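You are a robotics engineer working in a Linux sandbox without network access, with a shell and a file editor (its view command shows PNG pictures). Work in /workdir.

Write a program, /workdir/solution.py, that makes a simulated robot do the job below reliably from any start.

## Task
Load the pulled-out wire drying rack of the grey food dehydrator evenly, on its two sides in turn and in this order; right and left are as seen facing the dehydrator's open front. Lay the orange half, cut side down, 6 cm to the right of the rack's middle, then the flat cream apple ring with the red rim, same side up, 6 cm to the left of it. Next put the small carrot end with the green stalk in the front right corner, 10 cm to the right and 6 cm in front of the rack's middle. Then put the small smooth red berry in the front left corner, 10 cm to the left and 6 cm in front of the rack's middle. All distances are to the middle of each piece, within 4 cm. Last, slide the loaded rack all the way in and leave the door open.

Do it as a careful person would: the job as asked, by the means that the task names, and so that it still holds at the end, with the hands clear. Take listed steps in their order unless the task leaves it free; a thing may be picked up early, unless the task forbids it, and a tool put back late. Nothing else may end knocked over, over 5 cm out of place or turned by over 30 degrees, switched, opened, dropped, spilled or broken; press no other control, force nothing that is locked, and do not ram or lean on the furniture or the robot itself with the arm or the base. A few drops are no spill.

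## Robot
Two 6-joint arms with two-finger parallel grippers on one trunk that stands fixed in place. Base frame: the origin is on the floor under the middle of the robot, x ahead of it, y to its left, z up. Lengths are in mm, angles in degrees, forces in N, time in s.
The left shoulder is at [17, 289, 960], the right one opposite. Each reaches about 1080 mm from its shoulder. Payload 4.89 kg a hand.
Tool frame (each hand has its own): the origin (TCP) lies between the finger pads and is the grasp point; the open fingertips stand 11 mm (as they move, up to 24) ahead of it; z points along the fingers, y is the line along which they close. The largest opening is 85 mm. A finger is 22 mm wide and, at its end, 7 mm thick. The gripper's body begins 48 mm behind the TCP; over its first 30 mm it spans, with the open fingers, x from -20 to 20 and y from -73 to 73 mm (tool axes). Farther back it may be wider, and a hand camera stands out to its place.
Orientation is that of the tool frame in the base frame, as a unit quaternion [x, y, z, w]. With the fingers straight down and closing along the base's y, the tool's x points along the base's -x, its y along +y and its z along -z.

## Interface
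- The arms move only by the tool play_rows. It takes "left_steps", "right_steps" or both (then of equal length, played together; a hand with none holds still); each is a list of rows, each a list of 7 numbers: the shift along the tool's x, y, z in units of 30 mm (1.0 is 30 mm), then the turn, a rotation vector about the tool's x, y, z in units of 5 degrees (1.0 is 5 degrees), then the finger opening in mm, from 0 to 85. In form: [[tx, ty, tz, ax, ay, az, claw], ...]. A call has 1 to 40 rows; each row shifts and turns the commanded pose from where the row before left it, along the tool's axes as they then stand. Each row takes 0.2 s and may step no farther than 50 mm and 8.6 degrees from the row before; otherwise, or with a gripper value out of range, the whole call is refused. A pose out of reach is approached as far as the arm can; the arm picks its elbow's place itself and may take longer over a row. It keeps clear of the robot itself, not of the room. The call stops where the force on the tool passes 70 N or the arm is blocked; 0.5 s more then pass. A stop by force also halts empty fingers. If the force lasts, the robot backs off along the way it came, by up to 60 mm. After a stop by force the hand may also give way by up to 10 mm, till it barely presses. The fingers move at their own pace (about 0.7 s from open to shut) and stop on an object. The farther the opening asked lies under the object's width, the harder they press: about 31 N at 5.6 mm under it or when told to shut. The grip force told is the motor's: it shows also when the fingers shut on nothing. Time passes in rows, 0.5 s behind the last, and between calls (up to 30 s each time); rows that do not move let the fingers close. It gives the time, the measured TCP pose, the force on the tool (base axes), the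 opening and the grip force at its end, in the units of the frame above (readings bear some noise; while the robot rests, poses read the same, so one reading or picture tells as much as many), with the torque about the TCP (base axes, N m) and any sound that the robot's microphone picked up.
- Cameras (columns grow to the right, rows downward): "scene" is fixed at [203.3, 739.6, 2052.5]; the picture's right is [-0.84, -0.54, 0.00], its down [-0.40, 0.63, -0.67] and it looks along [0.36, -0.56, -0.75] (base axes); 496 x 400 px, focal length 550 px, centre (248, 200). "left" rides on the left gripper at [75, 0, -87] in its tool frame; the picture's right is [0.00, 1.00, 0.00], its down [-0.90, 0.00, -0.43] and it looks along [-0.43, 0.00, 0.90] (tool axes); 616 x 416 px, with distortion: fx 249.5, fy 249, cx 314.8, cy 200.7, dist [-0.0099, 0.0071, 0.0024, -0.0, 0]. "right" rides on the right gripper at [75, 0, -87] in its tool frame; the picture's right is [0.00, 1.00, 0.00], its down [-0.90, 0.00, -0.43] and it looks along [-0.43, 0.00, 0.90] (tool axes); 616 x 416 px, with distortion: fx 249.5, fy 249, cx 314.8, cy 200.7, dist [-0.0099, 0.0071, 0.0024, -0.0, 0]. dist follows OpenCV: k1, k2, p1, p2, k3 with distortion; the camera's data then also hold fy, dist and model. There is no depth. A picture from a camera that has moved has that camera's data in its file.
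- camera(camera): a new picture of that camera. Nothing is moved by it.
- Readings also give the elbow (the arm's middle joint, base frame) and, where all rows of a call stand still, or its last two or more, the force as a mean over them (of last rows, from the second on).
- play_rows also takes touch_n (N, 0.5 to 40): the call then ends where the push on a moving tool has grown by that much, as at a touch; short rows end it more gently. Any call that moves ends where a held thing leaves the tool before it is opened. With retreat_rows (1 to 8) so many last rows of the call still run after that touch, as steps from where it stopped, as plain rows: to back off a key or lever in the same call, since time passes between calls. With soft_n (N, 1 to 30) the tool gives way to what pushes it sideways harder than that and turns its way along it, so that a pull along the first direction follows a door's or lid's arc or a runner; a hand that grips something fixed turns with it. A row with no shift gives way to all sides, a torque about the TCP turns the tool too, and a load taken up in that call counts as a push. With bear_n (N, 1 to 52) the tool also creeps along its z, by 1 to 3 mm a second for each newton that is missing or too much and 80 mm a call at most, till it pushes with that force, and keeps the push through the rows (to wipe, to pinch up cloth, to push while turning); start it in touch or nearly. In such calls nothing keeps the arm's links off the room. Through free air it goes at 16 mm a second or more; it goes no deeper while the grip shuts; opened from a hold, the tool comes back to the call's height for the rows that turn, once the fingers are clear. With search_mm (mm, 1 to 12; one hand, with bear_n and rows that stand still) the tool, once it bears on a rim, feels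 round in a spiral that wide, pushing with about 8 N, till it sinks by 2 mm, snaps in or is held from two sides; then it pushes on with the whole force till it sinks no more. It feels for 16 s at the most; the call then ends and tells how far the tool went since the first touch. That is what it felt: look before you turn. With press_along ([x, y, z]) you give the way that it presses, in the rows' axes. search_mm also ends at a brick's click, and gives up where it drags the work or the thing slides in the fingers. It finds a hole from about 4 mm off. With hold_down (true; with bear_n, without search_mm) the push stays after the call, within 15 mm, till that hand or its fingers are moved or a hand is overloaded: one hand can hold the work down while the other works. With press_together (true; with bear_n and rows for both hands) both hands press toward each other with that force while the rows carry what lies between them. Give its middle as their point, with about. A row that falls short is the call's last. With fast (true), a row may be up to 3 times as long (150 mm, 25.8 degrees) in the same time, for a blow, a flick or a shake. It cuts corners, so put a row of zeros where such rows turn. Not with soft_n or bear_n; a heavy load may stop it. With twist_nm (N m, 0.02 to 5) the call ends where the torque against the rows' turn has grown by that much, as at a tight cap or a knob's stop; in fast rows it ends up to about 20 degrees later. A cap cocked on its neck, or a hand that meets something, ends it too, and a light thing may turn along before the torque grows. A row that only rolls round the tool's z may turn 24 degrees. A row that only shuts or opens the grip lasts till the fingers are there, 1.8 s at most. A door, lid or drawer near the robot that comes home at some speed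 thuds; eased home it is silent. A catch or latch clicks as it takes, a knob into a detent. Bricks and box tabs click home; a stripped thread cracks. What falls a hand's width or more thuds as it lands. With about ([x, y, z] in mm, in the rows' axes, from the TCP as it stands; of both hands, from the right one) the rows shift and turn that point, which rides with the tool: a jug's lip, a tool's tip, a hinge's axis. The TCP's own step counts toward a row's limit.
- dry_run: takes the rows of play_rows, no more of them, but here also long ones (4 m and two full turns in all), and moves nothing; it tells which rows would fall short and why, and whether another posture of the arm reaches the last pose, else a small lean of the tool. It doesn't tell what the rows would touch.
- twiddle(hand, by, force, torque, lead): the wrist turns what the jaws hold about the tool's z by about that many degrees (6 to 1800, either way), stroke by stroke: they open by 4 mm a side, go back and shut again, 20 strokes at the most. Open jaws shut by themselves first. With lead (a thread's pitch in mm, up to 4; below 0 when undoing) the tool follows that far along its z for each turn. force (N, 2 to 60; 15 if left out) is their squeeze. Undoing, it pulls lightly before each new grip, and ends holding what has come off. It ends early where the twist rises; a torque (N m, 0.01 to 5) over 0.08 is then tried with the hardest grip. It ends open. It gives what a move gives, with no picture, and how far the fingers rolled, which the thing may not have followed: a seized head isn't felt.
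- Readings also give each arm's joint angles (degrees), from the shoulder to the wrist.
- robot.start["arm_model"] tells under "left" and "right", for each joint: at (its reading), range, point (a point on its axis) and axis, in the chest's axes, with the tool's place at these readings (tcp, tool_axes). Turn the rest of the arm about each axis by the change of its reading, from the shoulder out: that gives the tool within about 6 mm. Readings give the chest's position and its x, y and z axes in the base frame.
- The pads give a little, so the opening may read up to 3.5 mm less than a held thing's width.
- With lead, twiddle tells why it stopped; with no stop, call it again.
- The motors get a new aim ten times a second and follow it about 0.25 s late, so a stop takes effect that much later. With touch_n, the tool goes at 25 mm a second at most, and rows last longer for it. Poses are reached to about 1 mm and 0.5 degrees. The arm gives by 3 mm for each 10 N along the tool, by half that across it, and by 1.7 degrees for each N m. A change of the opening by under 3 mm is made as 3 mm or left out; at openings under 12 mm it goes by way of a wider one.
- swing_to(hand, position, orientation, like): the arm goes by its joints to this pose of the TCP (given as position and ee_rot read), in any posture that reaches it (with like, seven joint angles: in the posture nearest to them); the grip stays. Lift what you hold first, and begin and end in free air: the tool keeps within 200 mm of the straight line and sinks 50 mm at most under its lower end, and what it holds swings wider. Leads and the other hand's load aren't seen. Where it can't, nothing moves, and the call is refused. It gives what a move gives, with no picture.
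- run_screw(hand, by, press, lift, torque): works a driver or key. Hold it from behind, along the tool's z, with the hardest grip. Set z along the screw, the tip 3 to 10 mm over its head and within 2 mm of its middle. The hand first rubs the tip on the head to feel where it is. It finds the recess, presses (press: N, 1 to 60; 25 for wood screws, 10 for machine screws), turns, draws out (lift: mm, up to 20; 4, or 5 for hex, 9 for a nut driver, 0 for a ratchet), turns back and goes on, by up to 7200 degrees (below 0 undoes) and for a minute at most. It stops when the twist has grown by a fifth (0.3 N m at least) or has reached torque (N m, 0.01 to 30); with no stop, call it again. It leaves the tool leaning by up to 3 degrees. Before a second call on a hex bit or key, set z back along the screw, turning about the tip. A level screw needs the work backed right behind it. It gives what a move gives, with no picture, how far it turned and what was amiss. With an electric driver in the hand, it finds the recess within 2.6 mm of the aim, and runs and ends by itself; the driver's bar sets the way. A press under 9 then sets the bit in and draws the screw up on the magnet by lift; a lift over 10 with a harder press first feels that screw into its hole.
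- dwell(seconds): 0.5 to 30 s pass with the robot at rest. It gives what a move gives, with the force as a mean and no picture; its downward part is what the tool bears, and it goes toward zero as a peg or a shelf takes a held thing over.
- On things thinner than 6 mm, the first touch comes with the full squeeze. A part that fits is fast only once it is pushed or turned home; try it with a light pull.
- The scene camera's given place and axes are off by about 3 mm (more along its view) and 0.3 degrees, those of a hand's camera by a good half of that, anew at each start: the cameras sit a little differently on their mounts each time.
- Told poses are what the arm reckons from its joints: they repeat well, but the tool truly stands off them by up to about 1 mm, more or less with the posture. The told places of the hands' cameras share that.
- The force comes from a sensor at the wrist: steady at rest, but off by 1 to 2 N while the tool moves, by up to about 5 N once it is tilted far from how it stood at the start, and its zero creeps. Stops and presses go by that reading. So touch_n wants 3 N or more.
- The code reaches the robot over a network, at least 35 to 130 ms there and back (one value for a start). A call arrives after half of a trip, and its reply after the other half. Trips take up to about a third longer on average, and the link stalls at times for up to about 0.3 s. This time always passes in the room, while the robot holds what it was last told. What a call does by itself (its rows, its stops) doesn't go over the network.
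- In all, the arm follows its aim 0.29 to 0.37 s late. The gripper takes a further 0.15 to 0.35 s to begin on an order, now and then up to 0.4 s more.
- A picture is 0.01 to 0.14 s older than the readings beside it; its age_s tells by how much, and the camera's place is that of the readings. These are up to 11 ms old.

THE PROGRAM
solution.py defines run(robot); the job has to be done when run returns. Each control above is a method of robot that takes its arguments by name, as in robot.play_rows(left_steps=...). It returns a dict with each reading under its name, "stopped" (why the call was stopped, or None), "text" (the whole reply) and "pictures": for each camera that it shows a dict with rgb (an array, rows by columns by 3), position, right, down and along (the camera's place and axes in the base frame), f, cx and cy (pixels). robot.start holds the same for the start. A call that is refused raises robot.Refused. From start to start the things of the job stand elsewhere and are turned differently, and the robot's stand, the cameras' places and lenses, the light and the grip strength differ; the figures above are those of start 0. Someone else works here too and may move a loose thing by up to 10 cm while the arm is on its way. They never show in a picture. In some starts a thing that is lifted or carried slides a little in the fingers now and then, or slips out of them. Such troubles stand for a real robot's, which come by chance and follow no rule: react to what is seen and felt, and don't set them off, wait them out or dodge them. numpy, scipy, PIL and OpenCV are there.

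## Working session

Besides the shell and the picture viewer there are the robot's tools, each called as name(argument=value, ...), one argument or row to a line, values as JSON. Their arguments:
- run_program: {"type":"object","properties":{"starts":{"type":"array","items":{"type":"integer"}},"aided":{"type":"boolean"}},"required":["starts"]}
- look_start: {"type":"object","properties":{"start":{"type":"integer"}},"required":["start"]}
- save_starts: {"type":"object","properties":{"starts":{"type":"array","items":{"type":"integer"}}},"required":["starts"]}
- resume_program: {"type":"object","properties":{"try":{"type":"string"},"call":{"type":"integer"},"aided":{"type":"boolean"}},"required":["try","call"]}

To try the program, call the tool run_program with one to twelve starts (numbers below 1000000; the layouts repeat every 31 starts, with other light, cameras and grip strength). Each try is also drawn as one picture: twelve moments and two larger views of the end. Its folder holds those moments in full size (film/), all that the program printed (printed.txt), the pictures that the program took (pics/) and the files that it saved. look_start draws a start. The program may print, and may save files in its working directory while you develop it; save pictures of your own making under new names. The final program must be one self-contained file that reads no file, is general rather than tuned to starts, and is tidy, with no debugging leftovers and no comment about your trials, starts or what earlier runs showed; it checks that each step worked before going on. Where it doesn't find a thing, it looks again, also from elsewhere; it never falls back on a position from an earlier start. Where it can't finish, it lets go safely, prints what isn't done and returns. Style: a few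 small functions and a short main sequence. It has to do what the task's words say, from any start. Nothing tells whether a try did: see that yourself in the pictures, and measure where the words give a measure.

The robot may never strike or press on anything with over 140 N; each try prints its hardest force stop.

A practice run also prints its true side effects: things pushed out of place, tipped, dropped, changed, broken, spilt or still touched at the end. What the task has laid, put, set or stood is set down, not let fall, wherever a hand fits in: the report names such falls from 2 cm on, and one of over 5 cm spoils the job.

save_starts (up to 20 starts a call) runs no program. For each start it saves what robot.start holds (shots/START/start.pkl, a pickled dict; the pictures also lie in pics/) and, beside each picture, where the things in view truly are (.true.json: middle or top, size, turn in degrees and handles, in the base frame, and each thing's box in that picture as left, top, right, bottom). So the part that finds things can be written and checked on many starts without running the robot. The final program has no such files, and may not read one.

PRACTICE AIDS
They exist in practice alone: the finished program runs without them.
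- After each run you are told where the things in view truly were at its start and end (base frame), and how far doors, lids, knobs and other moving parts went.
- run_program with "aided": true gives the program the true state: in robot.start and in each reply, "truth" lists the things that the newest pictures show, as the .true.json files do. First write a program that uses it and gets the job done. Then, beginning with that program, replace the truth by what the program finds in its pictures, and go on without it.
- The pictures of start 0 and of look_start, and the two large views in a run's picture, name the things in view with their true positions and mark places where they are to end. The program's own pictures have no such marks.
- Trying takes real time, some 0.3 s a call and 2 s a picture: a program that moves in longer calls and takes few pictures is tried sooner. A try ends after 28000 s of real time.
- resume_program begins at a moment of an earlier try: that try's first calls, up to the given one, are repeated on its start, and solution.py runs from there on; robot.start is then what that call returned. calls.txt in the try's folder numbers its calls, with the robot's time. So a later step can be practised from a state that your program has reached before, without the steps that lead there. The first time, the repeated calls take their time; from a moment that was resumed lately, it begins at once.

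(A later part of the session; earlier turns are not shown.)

run_program(
  starts=[400,401,402,403,404,405,406,407,408,409],
)

```text
start 400: the program ran to its end; ended at 339 s after 198 calls; force stops 0; side effects: none; picture: runs/059_start400/film.png
truly, at the start (base frame, mm): orange half middle [892.0, -300.0, 932.0], turned -90.0 degrees; dehydrator middle rack top [700.0, -40.0, 1026.0], turned -90.0 degrees; apple ring middle [842.0, 340.0, 917.0], turned -90.0 degrees; carrot end middle [684.0, -358.0, 924.0], turned -177.0 degrees; frozen strawberry middle [657.0, 606.0, 927.0], turned 98.0 degrees; dehydrator middle tray middle [718.0, -40.0, 1024.0], slid to 170.0 (shut 0.0, open 170.0); dehydrator dial middle [742.0, -150.0, 1196.0], turned to 0.0 degrees (shut 0.0, open 180.0); dehydrator door middle [602.0, 183.0, 1041.0], turned to 115.0 degrees (shut 0.0, open 115.0)
truly, at the end (base frame, mm): orange half middle [872.0, -96.0, 1044.0], turned -94.0 degrees; dehydrator middle rack top [870.0, -40.0, 1026.0], turned -90.0 degrees; apple ring middle [857.0, 23.0, 1029.0], turned -50.0 degrees; carrot end middle [809.0, -137.0, 1036.0], turned -167.0 degrees; frozen strawberry middle [812.0, 59.0, 1038.0], turned 87.0 degrees; dehydrator middle tray middle [888.0, -40.0, 1024.0], slid to 0.0 (shut 0.0, open 170.0); dehydrator door middle [602.0, 183.0, 1041.0], turned to 115.0 degrees (shut 0.0, open 115.0); dehydrator dial middle [742.0, -150.0, 1196.0], turned to 0.0 degrees (shut 0.0, open 180.0); dehydrator top tray middle [888.0, -40.0, 1094.0], slid to 0.0 (shut 0.0, open 170.0); dehydrator bottom tray middle [888.0, -40.0, 954.0], slid to 0.0 (shut 0.0, open 170.0); pot cabinet drawer middle [764.0, -120.0,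 785.0], slid to 0.0 (shut 0.0, open 384.0); food dehydrator middle [906.0, -40.0, 1071.0], turned -90.0 degrees
truly, parts that move: dehydrator middle tray slides from 0 (shut) to 170 (open) mm: 170 at the start, -0 to 170 on the way, 0 at the end; dehydrator dial turns from 0 (shut) to 180 (open) degrees: 0 at the start, 0 to 0 on the way, 0 at the end; dehydrator door turns from 0 (shut) to 115 (open) degrees: 115 at the start, 115 to 115 on the way, 115 at the end; dehydrator top tray slides from 0 (shut) to 170 (open) mm: 0 at the start, 0 to 0 on the way, 0 at the end; egg cooker lid turns from 0 (shut) to 100 (open) degrees: -0 at the start, -0 to -0 on the way, -0 at the end; egg cooker button slides from 0 (shut) to 3 (open) mm: -0 at the start, -0 to -0 on the way, -0 at the end; dehydrator bottom tray slides from 0 (shut) to 170 (open) mm: 0 at the start, 0 to 0 on the way, 0 at the end; pot cabinet drawer slides from 0 (shut) to 384 (open) mm: 0 at the start, 0 to 0 on the way, 0 at the end

start 401: the program ran to its end; ended at 368 s after 211 calls; force stops 0; side effects: none; picture: runs/059_start401/film.png
truly, at the start (base frame, mm): orange half middle [903.0, -100.0, 932.0], turned -90.0 degrees; dehydrator middle rack top [700.0, 160.0, 1026.0], turned -90.0 degrees; apple ring middle [706.0, 547.0, 917.0], turned -104.0 degrees; carrot end middle [727.0, -178.0, 924.0], turned 54.0 degrees; frozen strawberry middle [671.0, 771.0, 927.0], turned -97.0 degrees; dehydrator middle tray middle [718.0, 160.0, 1024.0], slid to 170.0 (shut 0.0, open 170.0); dehydrator door middle [602.0, 383.0, 1041.0], turned to 115.0 degrees (shut 0.0, open 115.0); dehydrator dial middle [742.0, 50.0, 1196.0], turned to 0.0 degrees (shut 0.0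, open 180.0)
truly, at the end (base frame, mm): orange half middle [870.0, 103.0, 1044.0], turned -75.0 degrees; apple ring middle [858.0, 221.0, 1029.0], turned -103.0 degrees; carrot end middle [805.0, 60.0, 1036.0], turned 124.0 degrees; frozen strawberry middle [808.0, 262.0, 1038.0], turned -107.0 degrees; dehydrator middle tray middle [888.0, 160.0, 1024.0], slid to 0.0 (shut 0.0, open 170.0); dehydrator door middle [602.0, 383.0, 1041.0], turned to 115.0 degrees (shut 0.0, open 115.0); dehydrator dial middle [742.0, 50.0, 1196.0], turned to 0.0 degrees (shut 0.0, open 180.0); dehydrator top tray middle [888.0, 160.0, 1094.0], slid to 0.0 (shut 0.0, open 170.0); dehydrator bottom tray middle [888.0, 160.0, 954.0], slid to 0.0 (shut 0.0, open 170.0); pot cabinet drawer middle [764.0, 80.0, 785.0], slid to 0.0 (shut 0.0, open 384.0); food dehydrator middle [906.0, 160.0, 1071.0], turned -90.0 degrees
truly, parts that move: dehydrator middle tray slides from 0 (shut) to 170 (open) mm: 170 at the start, -0 to 170 on the way, 0 at the end; dehydrator door turns from 0 (shut) to 115 (open) degrees: 115 at the start, 115 to 115 on the way, 115 at the end; dehydrator dial turns from 0 (shut) to 180 (open) degrees: 0 at the start, 0 to 0 on the way, 0 at the end; dehydrator top tray slides from 0 (shut) to 170 (open) mm: 0 at the start, 0 to 0 on the way, 0 at the end; dehydrator bottom tray slides from 0 (shut) to 170 (open) mm: 0 at the start, 0 to 0 on the way, 0 at the end; pot cabinet drawer slides from 0 (shut) to 384 (open) mm: 0 at the start, 0 to 0 on the way, 0 at the end; dehydrator fan turns from 0 (shut) to 360 (open) degrees: -0 at the start, -0 to -0 on the way, -0 at the end; egg cooker button slides from 0 (shut) to 3 (open) mm: -0 at the start, -0 to -0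 on the way, -0 at the end

start 402: the program ran to its end; ended at 376 s after 216 calls; force stops 0; side effects: none; picture: runs/059_start402/film.png
truly, at the start (base frame, mm): orange half middle [761.0, -352.0, 932.0], turned 172.0 degrees; dehydrator middle rack top [800.0, -140.0, 1026.0], turned -90.0 degrees; apple ring middle [839.0, 294.0, 917.0], turned -179.0 degrees; carrot end middle [795.0, -470.0, 924.0], turned 77.0 degrees; frozen strawberry middle [697.0, 185.0, 927.0], turned 3.0 degrees; dehydrator middle tray middle [818.0, -140.0, 1024.0], slid to 170.0 (shut 0.0, open 170.0); dehydrator dial middle [842.0, -250.0, 1196.0], turned to 0.0 degrees (shut 0.0, open 180.0); dehydrator door middle [702.0, 83.0, 1041.0], turned to 115.0 degrees (shut 0.0, open 115.0)
truly, at the end (base frame, mm): orange half middle [972.0, -200.0, 1044.0], turned 127.0 degrees; dehydrator middle rack top [970.0, -140.0, 1026.0], turned -90.0 degrees; apple ring middle [960.0, -79.0, 1029.0], turned 112.0 degrees; carrot end middle [911.0, -240.0, 1036.0], turned 92.0 degrees; frozen strawberry middle [911.0, -39.0, 1039.0], turned 73.0 degrees; dehydrator middle tray middle [988.0, -140.0, 1024.0], slid to 0.0 (shut 0.0, open 170.0); dehydrator door middle [702.0, 83.0, 1041.0], turned to 115.0 degrees (shut 0.0, open 115.0); dehydrator dial middle [842.0, -250.0, 1196.0], turned to 0.0 degrees (shut 0.0, open 180.0); dehydrator top tray middle [988.0, -140.0, 1094.0], slid to 0.0 (shut 0.0, open 170.0); dehydrator bottom tray middle [988.0, -140.0, 954.0], slid to 0.0 (shut 0.0, open 170.0); pot cabinet drawer middle [864.0, -220.0, 785.0], slid to 0.0 (shut 0.0, open 384.0); food dehydrator middle [1006.0, -140.0, 1071.0], turned -90.0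 degrees
truly, parts that move: dehydrator middle tray slides from 0 (shut) to 170 (open) mm: 170 at the start, -0 to 170 on the way, 0 at the end; dehydrator dial turns from 0 (shut) to 180 (open) degrees: 0 at the start, 0 to 0 on the way, 0 at the end; dehydrator door turns from 0 (shut) to 115 (open) degrees: 115 at the start, 115 to 115 on the way, 115 at the end; egg cooker lid turns from 0 (shut) to 100 (open) degrees: -0 at the start, -0 to -0 on the way, -0 at the end; egg cooker button slides from 0 (shut) to 3 (open) mm: -0 at the start, -0 to -0 on the way, -0 at the end; dehydrator top tray slides from 0 (shut) to 170 (open) mm: 0 at the start, 0 to 0 on the way, 0 at the end; pot cabinet drawer slides from 0 (shut) to 384 (open) mm: 0 at the start, 0 to 0 on the way, 0 at the end; dehydrator bottom tray slides from 0 (shut) to 170 (open) mm: 0 at the start, 0 to 0 on the way, 0 at the end
Trying the apple ring again: it is not where it was

start 403: the program ran to its end; ended at 363 s after 214 calls; force stops 0; side effects: none; picture: runs/059_start403/film.png
truly, at the start (base frame, mm): orange half middle [886.0, -250.0, 932.0], turned -90.0 degrees; dehydrator middle rack top [750.0, 10.0, 1026.0], turned -90.0 degrees; apple ring middle [742.0, 317.0, 917.0], turned -166.0 degrees; carrot end middle [768.0, -296.0, 924.0], turned -19.0 degrees; frozen strawberry middle [658.0, 323.0, 927.0], turned 92.0 degrees; dehydrator middle tray middle [768.0, 10.0, 1024.0], slid to 170.0 (shut 0.0, open 170.0); dehydrator door middle [652.0, 233.0, 1041.0], turned to 115.0 degrees (shut 0.0, open 115.0)
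truly, at the end (base frame, mm): orange half middle [920.0, -52.0, 1044.0], turned -120.0 degrees; apple ring middle [922.0, 68.0, 1029.0], turned -37.0 degrees; carrot end middle [859.0, -94.0, 1036.0], turned -14.0 degrees; frozen strawberry middle [863.0, 106.0, 1039.0], turned 23.0 degrees; dehydrator middle tray middle [938.0, 10.0, 1024.0], slid to 0.0 (shut 0.0, open 170.0); dehydrator door middle [652.0, 233.0, 1041.0], turned to 115.0 degrees (shut 0.0, open 115.0); dehydrator dial middle [792.0, -100.0, 1196.0], turned to 0.0 degrees (shut 0.0, open 180.0); dehydrator top tray middle [938.0, 10.0, 1094.0], slid to 0.0 (shut 0.0, open 170.0); dehydrator bottom tray middle [938.0, 10.0, 954.0], slid to 0.0 (shut 0.0, open 170.0); pot cabinet drawer middle [814.0, -70.0, 785.0], slid to 0.0 (shut 0.0, open 384.0); food dehydrator middle [956.0, 10.0, 1071.0], turned -90.0 degrees
truly, parts that move: dehydrator middle tray slides from 0 (shut) to 170 (open) mm: 170 at the start, -0 to 170 on the way, 0 at the end; dehydrator door turns from 0 (shut) to 115 (open) degrees: 115 at the start, 115 to 115 on the way, 115 at the end; dehydrator dial turns from 0 (shut) to 180 (open) degrees: 0 at the start, 0 to 0 on the way, 0 at the end; egg cooker lid turns from 0 (shut) to 100 (open) degrees: -0 at the start, -0 to -0 on the way, -0 at the end; egg cooker button slides from 0 (shut) to 3 (open) mm: -0 at the start, -0 to -0 on the way, -0 at the end; dehydrator top tray slides from 0 (shut) to 170 (open) mm: 0 at the start, 0 to 0 on the way, 0 at the end; dehydrator bottom tray slides from 0 (shut) to 170 (open) mm: 0 at the start, 0 to 0 on the way, 0 at the end; pot cabinet drawer slides from 0 (shut) to 384 (open) mm: 0 at the start, 0 to 0 on the way, 0 at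 the end
Trying the apple ring again: it is not where it was

start 404: the program ran to its end; ended at 409 s after 232 calls; force stops 0; side effects: none; picture: runs/059_start404/film.png
truly, at the start (base frame, mm): orange half middle [893.0, -300.0, 932.0], turned -90.0 degrees; dehydrator middle rack top [750.0, -40.0, 1026.0], turned -90.0 degrees; apple ring middle [656.0, 321.0, 917.0], turned 93.0 degrees; carrot end middle [734.0, -397.0, 924.0], turned 119.0 degrees; frozen strawberry middle [797.0, 542.0, 927.0], turned 86.0 degrees; dehydrator middle tray middle [768.0, -40.0, 1024.0], slid to 170.0 (shut 0.0, open 170.0); dehydrator door middle [652.0, 183.0, 1041.0], turned to 115.0 degrees (shut 0.0, open 115.0)
truly, at the end (base frame, mm): orange half middle [920.0, -101.0, 1044.0], turned -126.0 degrees; apple ring middle [919.0, 18.0, 1029.0], turned -82.0 degrees; carrot end middle [860.0, -140.0, 1036.0], turned 154.0 degrees; frozen strawberry middle [860.0, 59.0, 1038.0], turned 85.0 degrees; dehydrator middle tray middle [938.0, -40.0, 1024.0], slid to 0.0 (shut 0.0, open 170.0); dehydrator door middle [652.0, 183.0, 1041.0], turned to 115.0 degrees (shut 0.0, open 115.0); dehydrator dial middle [792.0, -150.0, 1196.0], turned to 0.0 degrees (shut 0.0, open 180.0); dehydrator top tray middle [938.0, -40.0, 1094.0], slid to 0.0 (shut 0.0, open 170.0); dehydrator bottom tray middle [938.0, -40.0, 954.0], slid to 0.0 (shut 0.0, open 170.0); pot cabinet drawer middle [814.0, -120.0, 785.0], slid to 0.0 (shut 0.0, open 384.0); food dehydrator middle [956.0, -40.0, 1071.0], turned -90.0 degrees
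truly, parts that move: dehydrator middle tray slides from 0 (shut) to 170 (open) mm: 170 at the start, -0 to 170 on the way, 0 at the end; dehydrator door turns from 0 (shut) to 115 (open) degrees: 115 at the start, 115 to 115 on the way, 115 at the end; dehydrator dial turns from 0 (shut) to 180 (open) degrees: 0 at the start, 0 to 0 on the way, 0 at the end; egg cooker lid turns from 0 (shut) to 100 (open) degrees: -0 at the start, -0 to -0 on the way, -0 at the end; egg cooker button slides from 0 (shut) to 3 (open) mm: -0 at the start, -0 to -0 on the way, -0 at the end; dehydrator top tray slides from 0 (shut) to 170 (open) mm: 0 at the start, 0 to 0 on the way, 0 at the end; dehydrator bottom tray slides from 0 (shut) to 170 (open) mm: 0 at the start, 0 to 0 on the way, 0 at the end; pot cabinet drawer slides from 0 (shut) to 384 (open) mm: 0 at the start, 0 to 0 on the way, 0 at the end
Trying the apple ring again: stopped in row 20 (left hand): the held thing left the tool; the commanded pose is now the measured one

start 405: the program ran to its end; ended at 337 s after 183 calls; force stops 0; side effects: none; picture: runs/059_start405/film.png
truly, at the start (base frame, mm): orange half middle [854.0, -400.0, 932.0], turned -90.0 degrees; dehydrator middle rack top [700.0, -140.0, 1026.0], turned -90.0 degrees; apple ring middle [680.0, 130.0, 917.0], turned -176.0 degrees; carrot end middle [716.0, -458.0, 924.0], turned -145.0 degrees; frozen strawberry middle [680.0, 414.0, 927.0], turned -177.0 degrees; dehydrator middle tray middle [718.0, -140.0, 1024.0], slid to 170.0 (shut 0.0, open 170.0); dehydrator door middle [602.0, 83.0, 1041.0], turned to 115.0 degrees (shut 0.0, open 115.0); dehydrator dial middle [742.0, -250.0, 1196.0], turned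 to 0.0 degrees (shut 0.0, open 180.0)
truly, at the end (base frame, mm): orange half middle [873.0, -201.0, 1044.0], turned -125.0 degrees; dehydrator middle rack top [870.0, -140.0, 1026.0], turned -90.0 degrees; apple ring middle [862.0, -81.0, 1029.0], turned -116.0 degrees; carrot end middle [813.0, -238.0, 1036.0], turned -159.0 degrees; frozen strawberry middle [813.0, -44.0, 1039.0], turned 174.0 degrees; dehydrator middle tray middle [888.0, -140.0, 1024.0], slid to 0.0 (shut 0.0, open 170.0); dehydrator door middle [602.0, 83.0, 1041.0], turned to 115.0 degrees (shut 0.0, open 115.0); dehydrator dial middle [742.0, -250.0, 1196.0], turned to 0.0 degrees (shut 0.0, open 180.0); dehydrator top tray middle [888.0, -140.0, 1094.0], slid to 0.0 (shut 0.0, open 170.0); dehydrator bottom tray middle [888.0, -140.0, 954.0], slid to 0.0 (shut 0.0, open 170.0); pot cabinet drawer middle [764.0, -220.0, 785.0], slid to 0.0 (shut 0.0, open 384.0); food dehydrator middle [906.0, -140.0, 1071.0], turned -90.0 degrees
truly, parts that move: dehydrator middle tray slides from 0 (shut) to 170 (open) mm: 170 at the start, -0 to 170 on the way, 0 at the end; dehydrator door turns from 0 (shut) to 115 (open) degrees: 115 at the start, 115 to 115 on the way, 115 at the end; dehydrator dial turns from 0 (shut) to 180 (open) degrees: 0 at the start, 0 to 0 on the way, 0 at the end; dehydrator top tray slides from 0 (shut) to 170 (open) mm: 0 at the start, 0 to 0 on the way, 0 at the end; egg cooker lid turns from 0 (shut) to 100 (open) degrees: -0 at the start, -0 to -0 on the way, -0 at the end; egg cooker button slides from 0 (shut) to 3 (open) mm: -0 at the start, -0 to -0 on the way, -0 at the end; dehydrator bottom tray slides from 0 (shut) to 170 (open) mm: 0 at the start, 0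 to 0 on the way, 0 at the end; pot cabinet drawer slides from 0 (shut) to 384 (open) mm: 0 at the start, 0 to 0 on the way, 0 at the end

start 406: the program ran to its end; ended at 319 s after 172 calls; force stops 0; side effects: none; picture: runs/059_start406/film.png
truly, at the start (base frame, mm): orange half middle [668.0, -304.0, 932.0], turned 179.0 degrees; dehydrator middle rack top [750.0, -90.0, 1026.0], turned -90.0 degrees; apple ring middle [692.0, 449.0, 917.0], turned 82.0 degrees; carrot end middle [794.0, -400.0, 924.0], turned 6.0 degrees; frozen strawberry middle [788.0, 322.0, 927.0], turned -60.0 degrees; dehydrator middle tray middle [768.0, -90.0, 1024.0], slid to 170.0 (shut 0.0, open 170.0); dehydrator dial middle [792.0, -200.0, 1196.0], turned to 0.0 degrees (shut 0.0, open 180.0); dehydrator door middle [652.0, 133.0, 1041.0], turned to 115.0 degrees (shut 0.0, open 115.0)
truly, at the end (base frame, mm): orange half middle [922.0, -152.0, 1044.0], turned 144.0 degrees; apple ring middle [908.0, -34.0, 1029.0], turned 93.0 degrees; carrot end middle [863.0, -191.0, 1036.0], turned 1.0 degrees; frozen strawberry middle [862.0, 6.0, 1039.0], turned -70.0 degrees; dehydrator middle tray middle [938.0, -90.0, 1024.0], slid to 0.0 (shut 0.0, open 170.0); dehydrator door middle [652.0, 133.0, 1041.0], turned to 115.0 degrees (shut 0.0, open 115.0); dehydrator dial middle [792.0, -200.0, 1196.0], turned to 0.0 degrees (shut 0.0, open 180.0); dehydrator top tray middle [938.0, -90.0, 1094.0], slid to 0.0 (shut 0.0, open 170.0); dehydrator bottom tray middle [938.0, -90.0, 954.0], slid to 0.0 (shut 0.0, open 170.0); pot cabinet drawer middle [814.0, -170.0, 785.0], slid to 0.0 (shut 0.0, open 384.0); food dehydrator middle [956.0, -90.0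, 1071.0], turned -90.0 degrees
truly, parts that move: dehydrator middle tray slides from 0 (shut) to 170 (open) mm: 170 at the start, -0 to 170 on the way, 0 at the end; dehydrator dial turns from 0 (shut) to 180 (open) degrees: 0 at the start, 0 to 0 on the way, 0 at the end; dehydrator door turns from 0 (shut) to 115 (open) degrees: 115 at the start, 115 to 115 on the way, 115 at the end; pot cabinet drawer slides from 0 (shut) to 384 (open) mm: 0 at the start, 0 to 0 on the way, 0 at the end; dehydrator top tray slides from 0 (shut) to 170 (open) mm: 0 at the start, 0 to 0 on the way, 0 at the end; dehydrator bottom tray slides from 0 (shut) to 170 (open) mm: 0 at the start, 0 to 0 on the way, 0 at the end; dehydrator fan turns from 0 (shut) to 360 (open) degrees: -0 at the start, -0 to -0 on the way, -0 at the end; egg cooker button slides from 0 (shut) to 3 (open) mm: -0 at the start, -0 to -0 on the way, -0 at the end

start 407: the program ran to its end; ended at 326 s after 177 calls; force stops 0; side effects: none; picture: runs/059_start407/film.png
truly, at the start (base frame, mm): orange half middle [711.0, -367.0, 932.0], turned 92.0 degrees; dehydrator middle rack top [700.0, -40.0, 1026.0], turned -90.0 degrees; apple ring middle [740.0, 476.0, 917.0], turned 81.0 degrees; carrot end middle [659.0, -298.0, 924.0], turned 94.0 degrees; frozen strawberry middle [597.0, 555.0, 927.0], turned -64.0 degrees; dehydrator middle tray middle [718.0, -40.0, 1024.0], slid to 170.0 (shut 0.0, open 170.0); dehydrator dial middle [742.0, -150.0, 1196.0], turned to 0.0 degrees (shut 0.0, open 180.0); dehydrator door middle [602.0, 183.0, 1041.0], turned to 115.0 degrees (shut 0.0, open 115.0)
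truly, at the end (base frame, mm): orange half middle [870.0, -100.0, 1044.0], turned 101.0 degrees; apple ring middle [876.0, 18.0, 1029.0], turned 85.0 degrees; carrot end middle [809.0, -140.0, 1036.0], turned 104.0 degrees; frozen strawberry middle [807.0, 60.0, 1039.0], turned -75.0 degrees; dehydrator middle tray middle [888.0, -40.0, 1024.0], slid to 0.0 (shut 0.0, open 170.0); dehydrator door middle [602.0, 183.0, 1041.0], turned to 115.0 degrees (shut 0.0, open 115.0); dehydrator dial middle [742.0, -150.0, 1196.0], turned to 0.0 degrees (shut 0.0, open 180.0); dehydrator top tray middle [888.0, -40.0, 1094.0], slid to 0.0 (shut 0.0, open 170.0); dehydrator bottom tray middle [888.0, -40.0, 954.0], slid to 0.0 (shut 0.0, open 170.0); pot cabinet drawer middle [764.0, -120.0, 785.0], slid to 0.0 (shut 0.0, open 384.0); food dehydrator middle [906.0, -40.0, 1071.0], turned -90.0 degrees
truly, parts that move: dehydrator middle tray slides from 0 (shut) to 170 (open) mm: 170 at the start, -0 to 170 on the way, 0 at the end; dehydrator dial turns from 0 (shut) to 180 (open) degrees: 0 at the start, 0 to 0 on the way, 0 at the end; dehydrator door turns from 0 (shut) to 115 (open) degrees: 115 at the start, 115 to 115 on the way, 115 at the end; dehydrator top tray slides from 0 (shut) to 170 (open) mm: 0 at the start, 0 to 0 on the way, 0 at the end; pot cabinet drawer slides from 0 (shut) to 384 (open) mm: 0 at the start, 0 to 0 on the way, 0 at the end; dehydrator bottom tray slides from 0 (shut) to 170 (open) mm: 0 at the start, 0 to 0 on the way, 0 at the end; dehydrator fan turns from 0 (shut) to 360 (open) degrees: -0 at the start, -0 to -0 on the way, -0 at the end; egg cooker button slides from 0 (shut) to 3 (open) mm: -0 at the start, -0 to -0 on the way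, -0 at the end

start 408: the program ran to its end; ended at 341 s after 203 calls; force stops 0; side effects: none; picture: runs/059_start408/film.png
truly, at the start (base frame, mm): orange half middle [1021.0, -200.0, 932.0], turned -90.0 degrees; dehydrator middle rack top [800.0, 60.0, 1026.0], turned -90.0 degrees; apple ring middle [971.0, 440.0, 917.0], turned -90.0 degrees; carrot end middle [760.0, -286.0, 924.0], turned -127.0 degrees; frozen strawberry middle [676.0, 560.0, 927.0], turned -110.0 degrees; dehydrator middle tray middle [818.0, 60.0, 1024.0], slid to 170.0 (shut 0.0, open 170.0); dehydrator door middle [702.0, 283.0, 1041.0], turned to 115.0 degrees (shut 0.0, open 115.0)
truly, at the end (base frame, mm): orange half middle [969.0, -3.0, 1044.0], turned -69.0 degrees; apple ring middle [970.0, 118.0, 1029.0], turned -45.0 degrees; carrot end middle [913.0, -40.0, 1036.0], turned -127.0 degrees; frozen strawberry middle [913.0, 160.0, 1039.0], turned -99.0 degrees; dehydrator middle tray middle [988.0, 60.0, 1024.0], slid to 0.0 (shut 0.0, open 170.0); dehydrator door middle [702.0, 283.0, 1041.0], turned to 115.0 degrees (shut 0.0, open 115.0); dehydrator dial middle [842.0, -50.0, 1196.0], turned to 0.0 degrees (shut 0.0, open 180.0); dehydrator top tray middle [988.0, 60.0, 1094.0], slid to 0.0 (shut 0.0, open 170.0); dehydrator bottom tray middle [988.0, 60.0, 954.0], slid to 0.0 (shut 0.0, open 170.0); pot cabinet drawer middle [864.0, -20.0, 785.0], slid to 0.0 (shut 0.0, open 384.0); food dehydrator middle [1006.0, 60.0, 1071.0], turned -90.0 degrees
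truly, parts that move: dehydrator middle tray slides from 0 (shut) to 170 (open) mm: 170 at the start, -0 to 170 on the way, 0 at the end; dehydrator door turns from 0 (shut) to 115 (open) degrees: 115 at the start, 115 to 115 on the way, 115 at the end; dehydrator dial turns from 0 (shut) to 180 (open) degrees: 0 at the start, 0 to 0 on the way, 0 at the end; egg cooker lid turns from 0 (shut) to 100 (open) degrees: -0 at the start, -0 to -0 on the way, -0 at the end; egg cooker button slides from 0 (shut) to 3 (open) mm: -0 at the start, -0 to -0 on the way, -0 at the end; dehydrator top tray slides from 0 (shut) to 170 (open) mm: 0 at the start, 0 to 0 on the way, 0 at the end; dehydrator bottom tray slides from 0 (shut) to 170 (open) mm: 0 at the start, 0 to 0 on the way, 0 at the end; pot cabinet drawer slides from 0 (shut) to 384 (open) mm: 0 at the start, 0 to 0 on the way, 0 at the end

start 409: the program ran to its end; ended at 341 s after 195 calls; force stops 0; side effects: none; picture: runs/059_start409/film.png
truly, at the start (base frame, mm): orange half middle [800.0, -414.0, 932.0], turned -90.0 degrees; dehydrator middle rack top [750.0, -90.0, 1026.0], turned -90.0 degrees; apple ring middle [693.0, 303.0, 917.0], turned 82.0 degrees; carrot end middle [678.0, -347.0, 924.0], turned 36.0 degrees; frozen strawberry middle [683.0, 223.0, 927.0], turned -83.0 degrees; dehydrator middle tray middle [768.0, -90.0, 1024.0], slid to 170.0 (shut 0.0, open 170.0); dehydrator door middle [652.0, 133.0, 1041.0], turned to 115.0 degrees (shut 0.0, open 115.0); dehydrator dial middle [792.0, -200.0, 1196.0], turned to 0.0 degrees (shut 0.0, open 180.0)
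truly, at the end (base frame, mm): orange half middle [920.0, -151.0, 1044.0], turned -55.0 degrees; dehydrator middle rack top [920.0, -90.0, 1026.0], turned -90.0 degrees; apple ring middle [905.0, -31.0, 1029.0], turned 121.0 degrees; carrot end middle [860.0, -191.0, 1036.0], turned 46.0 degrees; frozen strawberry middle [865.0, 3.0, 1038.0], turned -27.0 degrees; dehydrator middle tray middle [938.0, -90.0, 1024.0], slid to 0.0 (shut 0.0, open 170.0); dehydrator door middle [652.0, 133.0, 1041.0], turned to 115.0 degrees (shut 0.0, open 115.0); dehydrator dial middle [792.0, -200.0, 1196.0], turned to 0.0 degrees (shut 0.0, open 180.0); dehydrator top tray middle [938.0, -90.0, 1094.0], slid to 0.0 (shut 0.0, open 170.0); dehydrator bottom tray middle [938.0, -90.0, 954.0], slid to 0.0 (shut 0.0, open 170.0); pot cabinet drawer middle [814.0, -170.0, 785.0], slid to 0.0 (shut 0.0, open 384.0); food dehydrator middle [956.0, -90.0, 1071.0], turned -90.0 degrees
truly, parts that move: dehydrator middle tray slides from 0 (shut) to 170 (open) mm: 170 at the start, -0 to 170 on the way, 0 at the end; dehydrator door turns from 0 (shut) to 115 (open) degrees: 115 at the start, 115 to 115 on the way, 115 at the end; dehydrator dial turns from 0 (shut) to 180 (open) degrees: 0 at the start, 0 to 0 on the way, 0 at the end; egg cooker lid turns from 0 (shut) to 100 (open) degrees: -0 at the start, -0 to -0 on the way, -0 at the end; egg cooker button slides from 0 (shut) to 3 (open) mm: -0 at the start, -0 to -0 on the way, -0 at the end; pot cabinet drawer slides from 0 (shut) to 384 (open) mm: 0 at the start, 0 to 0 on the way, 0 at the end; dehydrator top tray slides from 0 (shut) to 170 (open) mm: 0 at the start, 0 to 0 on the way, 0 at the end; dehydrator bottom tray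 slides from 0 (shut) to 170 (open) mm: 0 at the start, 0 to 0 on the way, 0 at the end
```

```bash
cd /workdir && python - <<'E'
import numpy as np,glob,cv2
# tray middle, orange, ring, carrot, berry at the end, from the run report
R={400:[(888,-40),(872,-96),(857,23),(809,-137),(812,59)],401:[(888,160),(870,103),(858,221),(805,60),(808,262)],
402:[(988,-140),(972,-200),(960,-79),(911,-240),(911,-39)],403:[(938,10),(920,-52),(922,68),(859,-94),(863,106)],
404:[(938,-40),(920,-101),(919,18),(860,-140),(860,59)],405:[(888,-140),(873,-201),(862,-81),(813,-238),(813,-44)],
406:[(938,-90),(922,-152),(908,-34),(863,-191),(862,6)],407:[(888,-40),(870,-100),(876,18),(809,-140),(807,60)],
408:[(988,60),(969,-3),(970,118),(913,-40),(913,160)],409:[(938,-90),(920,-151),(905,-31),(860,-191),(865,3)]}
G=np.array([(0,-60),(0,60),(-60,-100),(-60,100)])
for s,v in R.items():
    v=np.array(v,float); print(s,np.linalg.norm(v[1:]-(v[0]-[18,0])-G,axis=1).round())
T=[]
for s in R:
    f=sorted(glob.glob(f'runs/059_start{s}/pics/*.png'))[-1]; im=cv2.imread(f)[90:330,150:470].copy(); cv2.putText(im,str(s),(4,18),0,.6,(0,255,255),2); T.append(im)
cv2.imwrite('tmp/ends.png',np.vstack([np.hstack(T[:5]),np.hstack(T[5:])]))
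E
for s in 400 401 402 403 404 405 406 407 408 409; do echo $s $(ls runs/059_start$s/pics/*.png | wc -l); done
```

```text
400 [ 4. 13.  3.  2.]
401 [ 3. 12.  5.  3.]
402 [ 2. 10.  1.  1.]
403 [2. 3. 4. 5.]
404 [1. 2. 0. 1.]
405 [3. 8. 4. 5.]
406 [ 3. 13.  3.  4.]
407 [0. 6. 1. 3.]
408 [3. 2. 3. 3.]
409 [ 1. 15.  1.  9.]
400 23
401 22
402 25
403 25
404 28
405 23
406 21
407 22
408 23
409 22
```

View /workdir/tmp/ends.png

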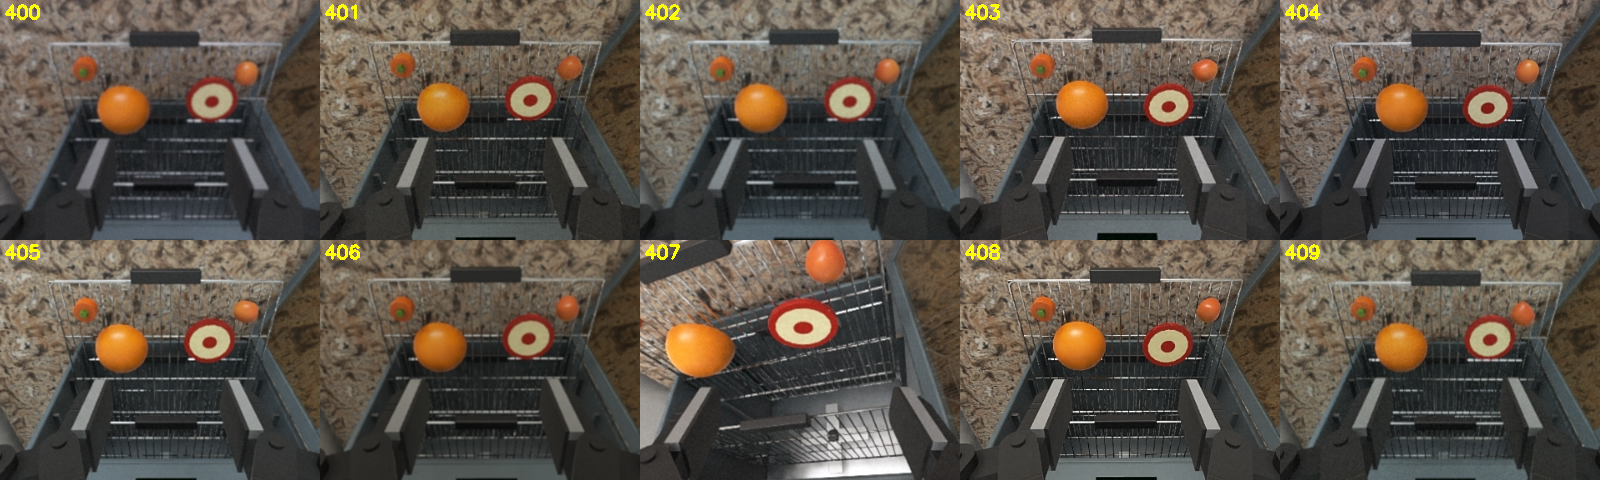

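View /workdir/runs/059_start404/film.png

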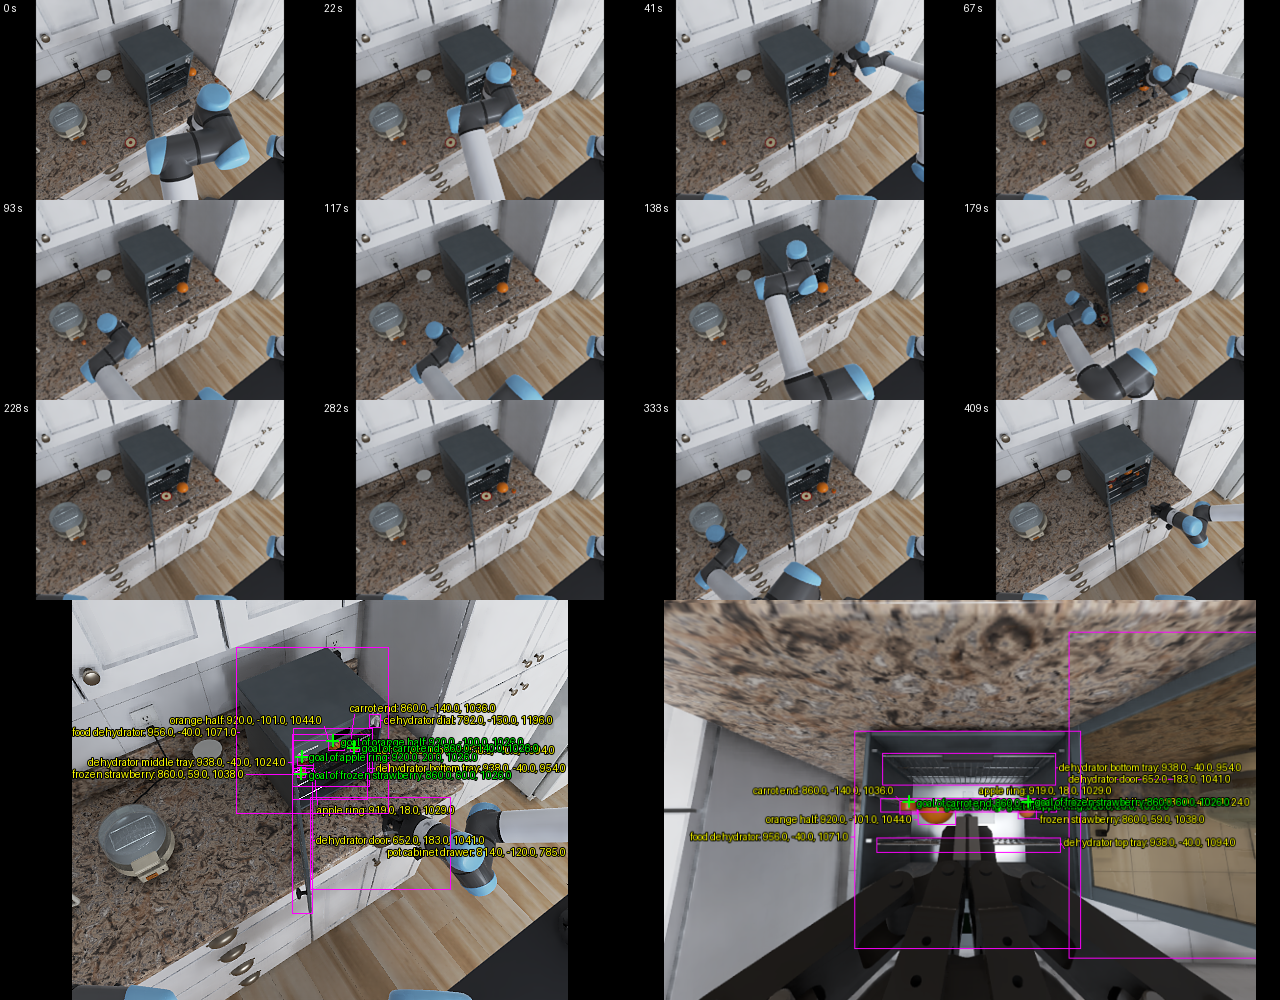

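```bash
cd /workdir && ls runs/059_start407/pics/*.png | tail -4; grep camera runs/059_start407/calls.txt | tail -3; tail -16 runs/059_start407/calls.txt | tr '\n' ';'; echo; cat runs/059_start407/pics/$(ls runs/059_start407/pics | grep json | tail -1) | head -c 400; echo; grep camera runs/059_start406/calls.txt | tail -2;  ls runs/059_start406/pics/*.png | tail -2
```

```text
runs/059_start407/pics/141_left.png
runs/059_start407/pics/185_left.png
runs/059_start407/pics/191_right.png
runs/059_start407/pics/202_right.png
154 257.0 s camera
159 270.7 s camera
169 294.0 s camera
162 276.3 s play_rows;163 280.5 s play_rows;164 285.0 s play_rows;165 285.9 s play_rows;166 288.9 s play_rows;167 291.5 s play_rows;168 294.0 s play_rows;169 294.0 s camera;170 296.8 s play_rows;171 299.4 s dry_run;172 303.0 s play_rows;173 304.8 s play_rows;174 313.5 s play_rows;175 317.1 s play_rows;176 323.0 s play_rows;177 326.2 s play_rows;
{"position": [531.4, 82.7, 1186.9], "right": [0.3413, 0.94, -0.0005], "down": [0.5365, -0.1943, 0.8212], "along": [0.7718, -0.2805, -0.5706], "f": 249.5, "cx": 314.8, "cy": 200.7, "fy": 249.0, "dist": [-0.0099, 0.0071, 0.0024, -0.0, 0], "model": "radial", "age_s": 0.038}
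159 275.8 s camera
164 290.4 s camera
runs/059_start406/pics/192_left.png
runs/059_start406/pics/198_right.png
```

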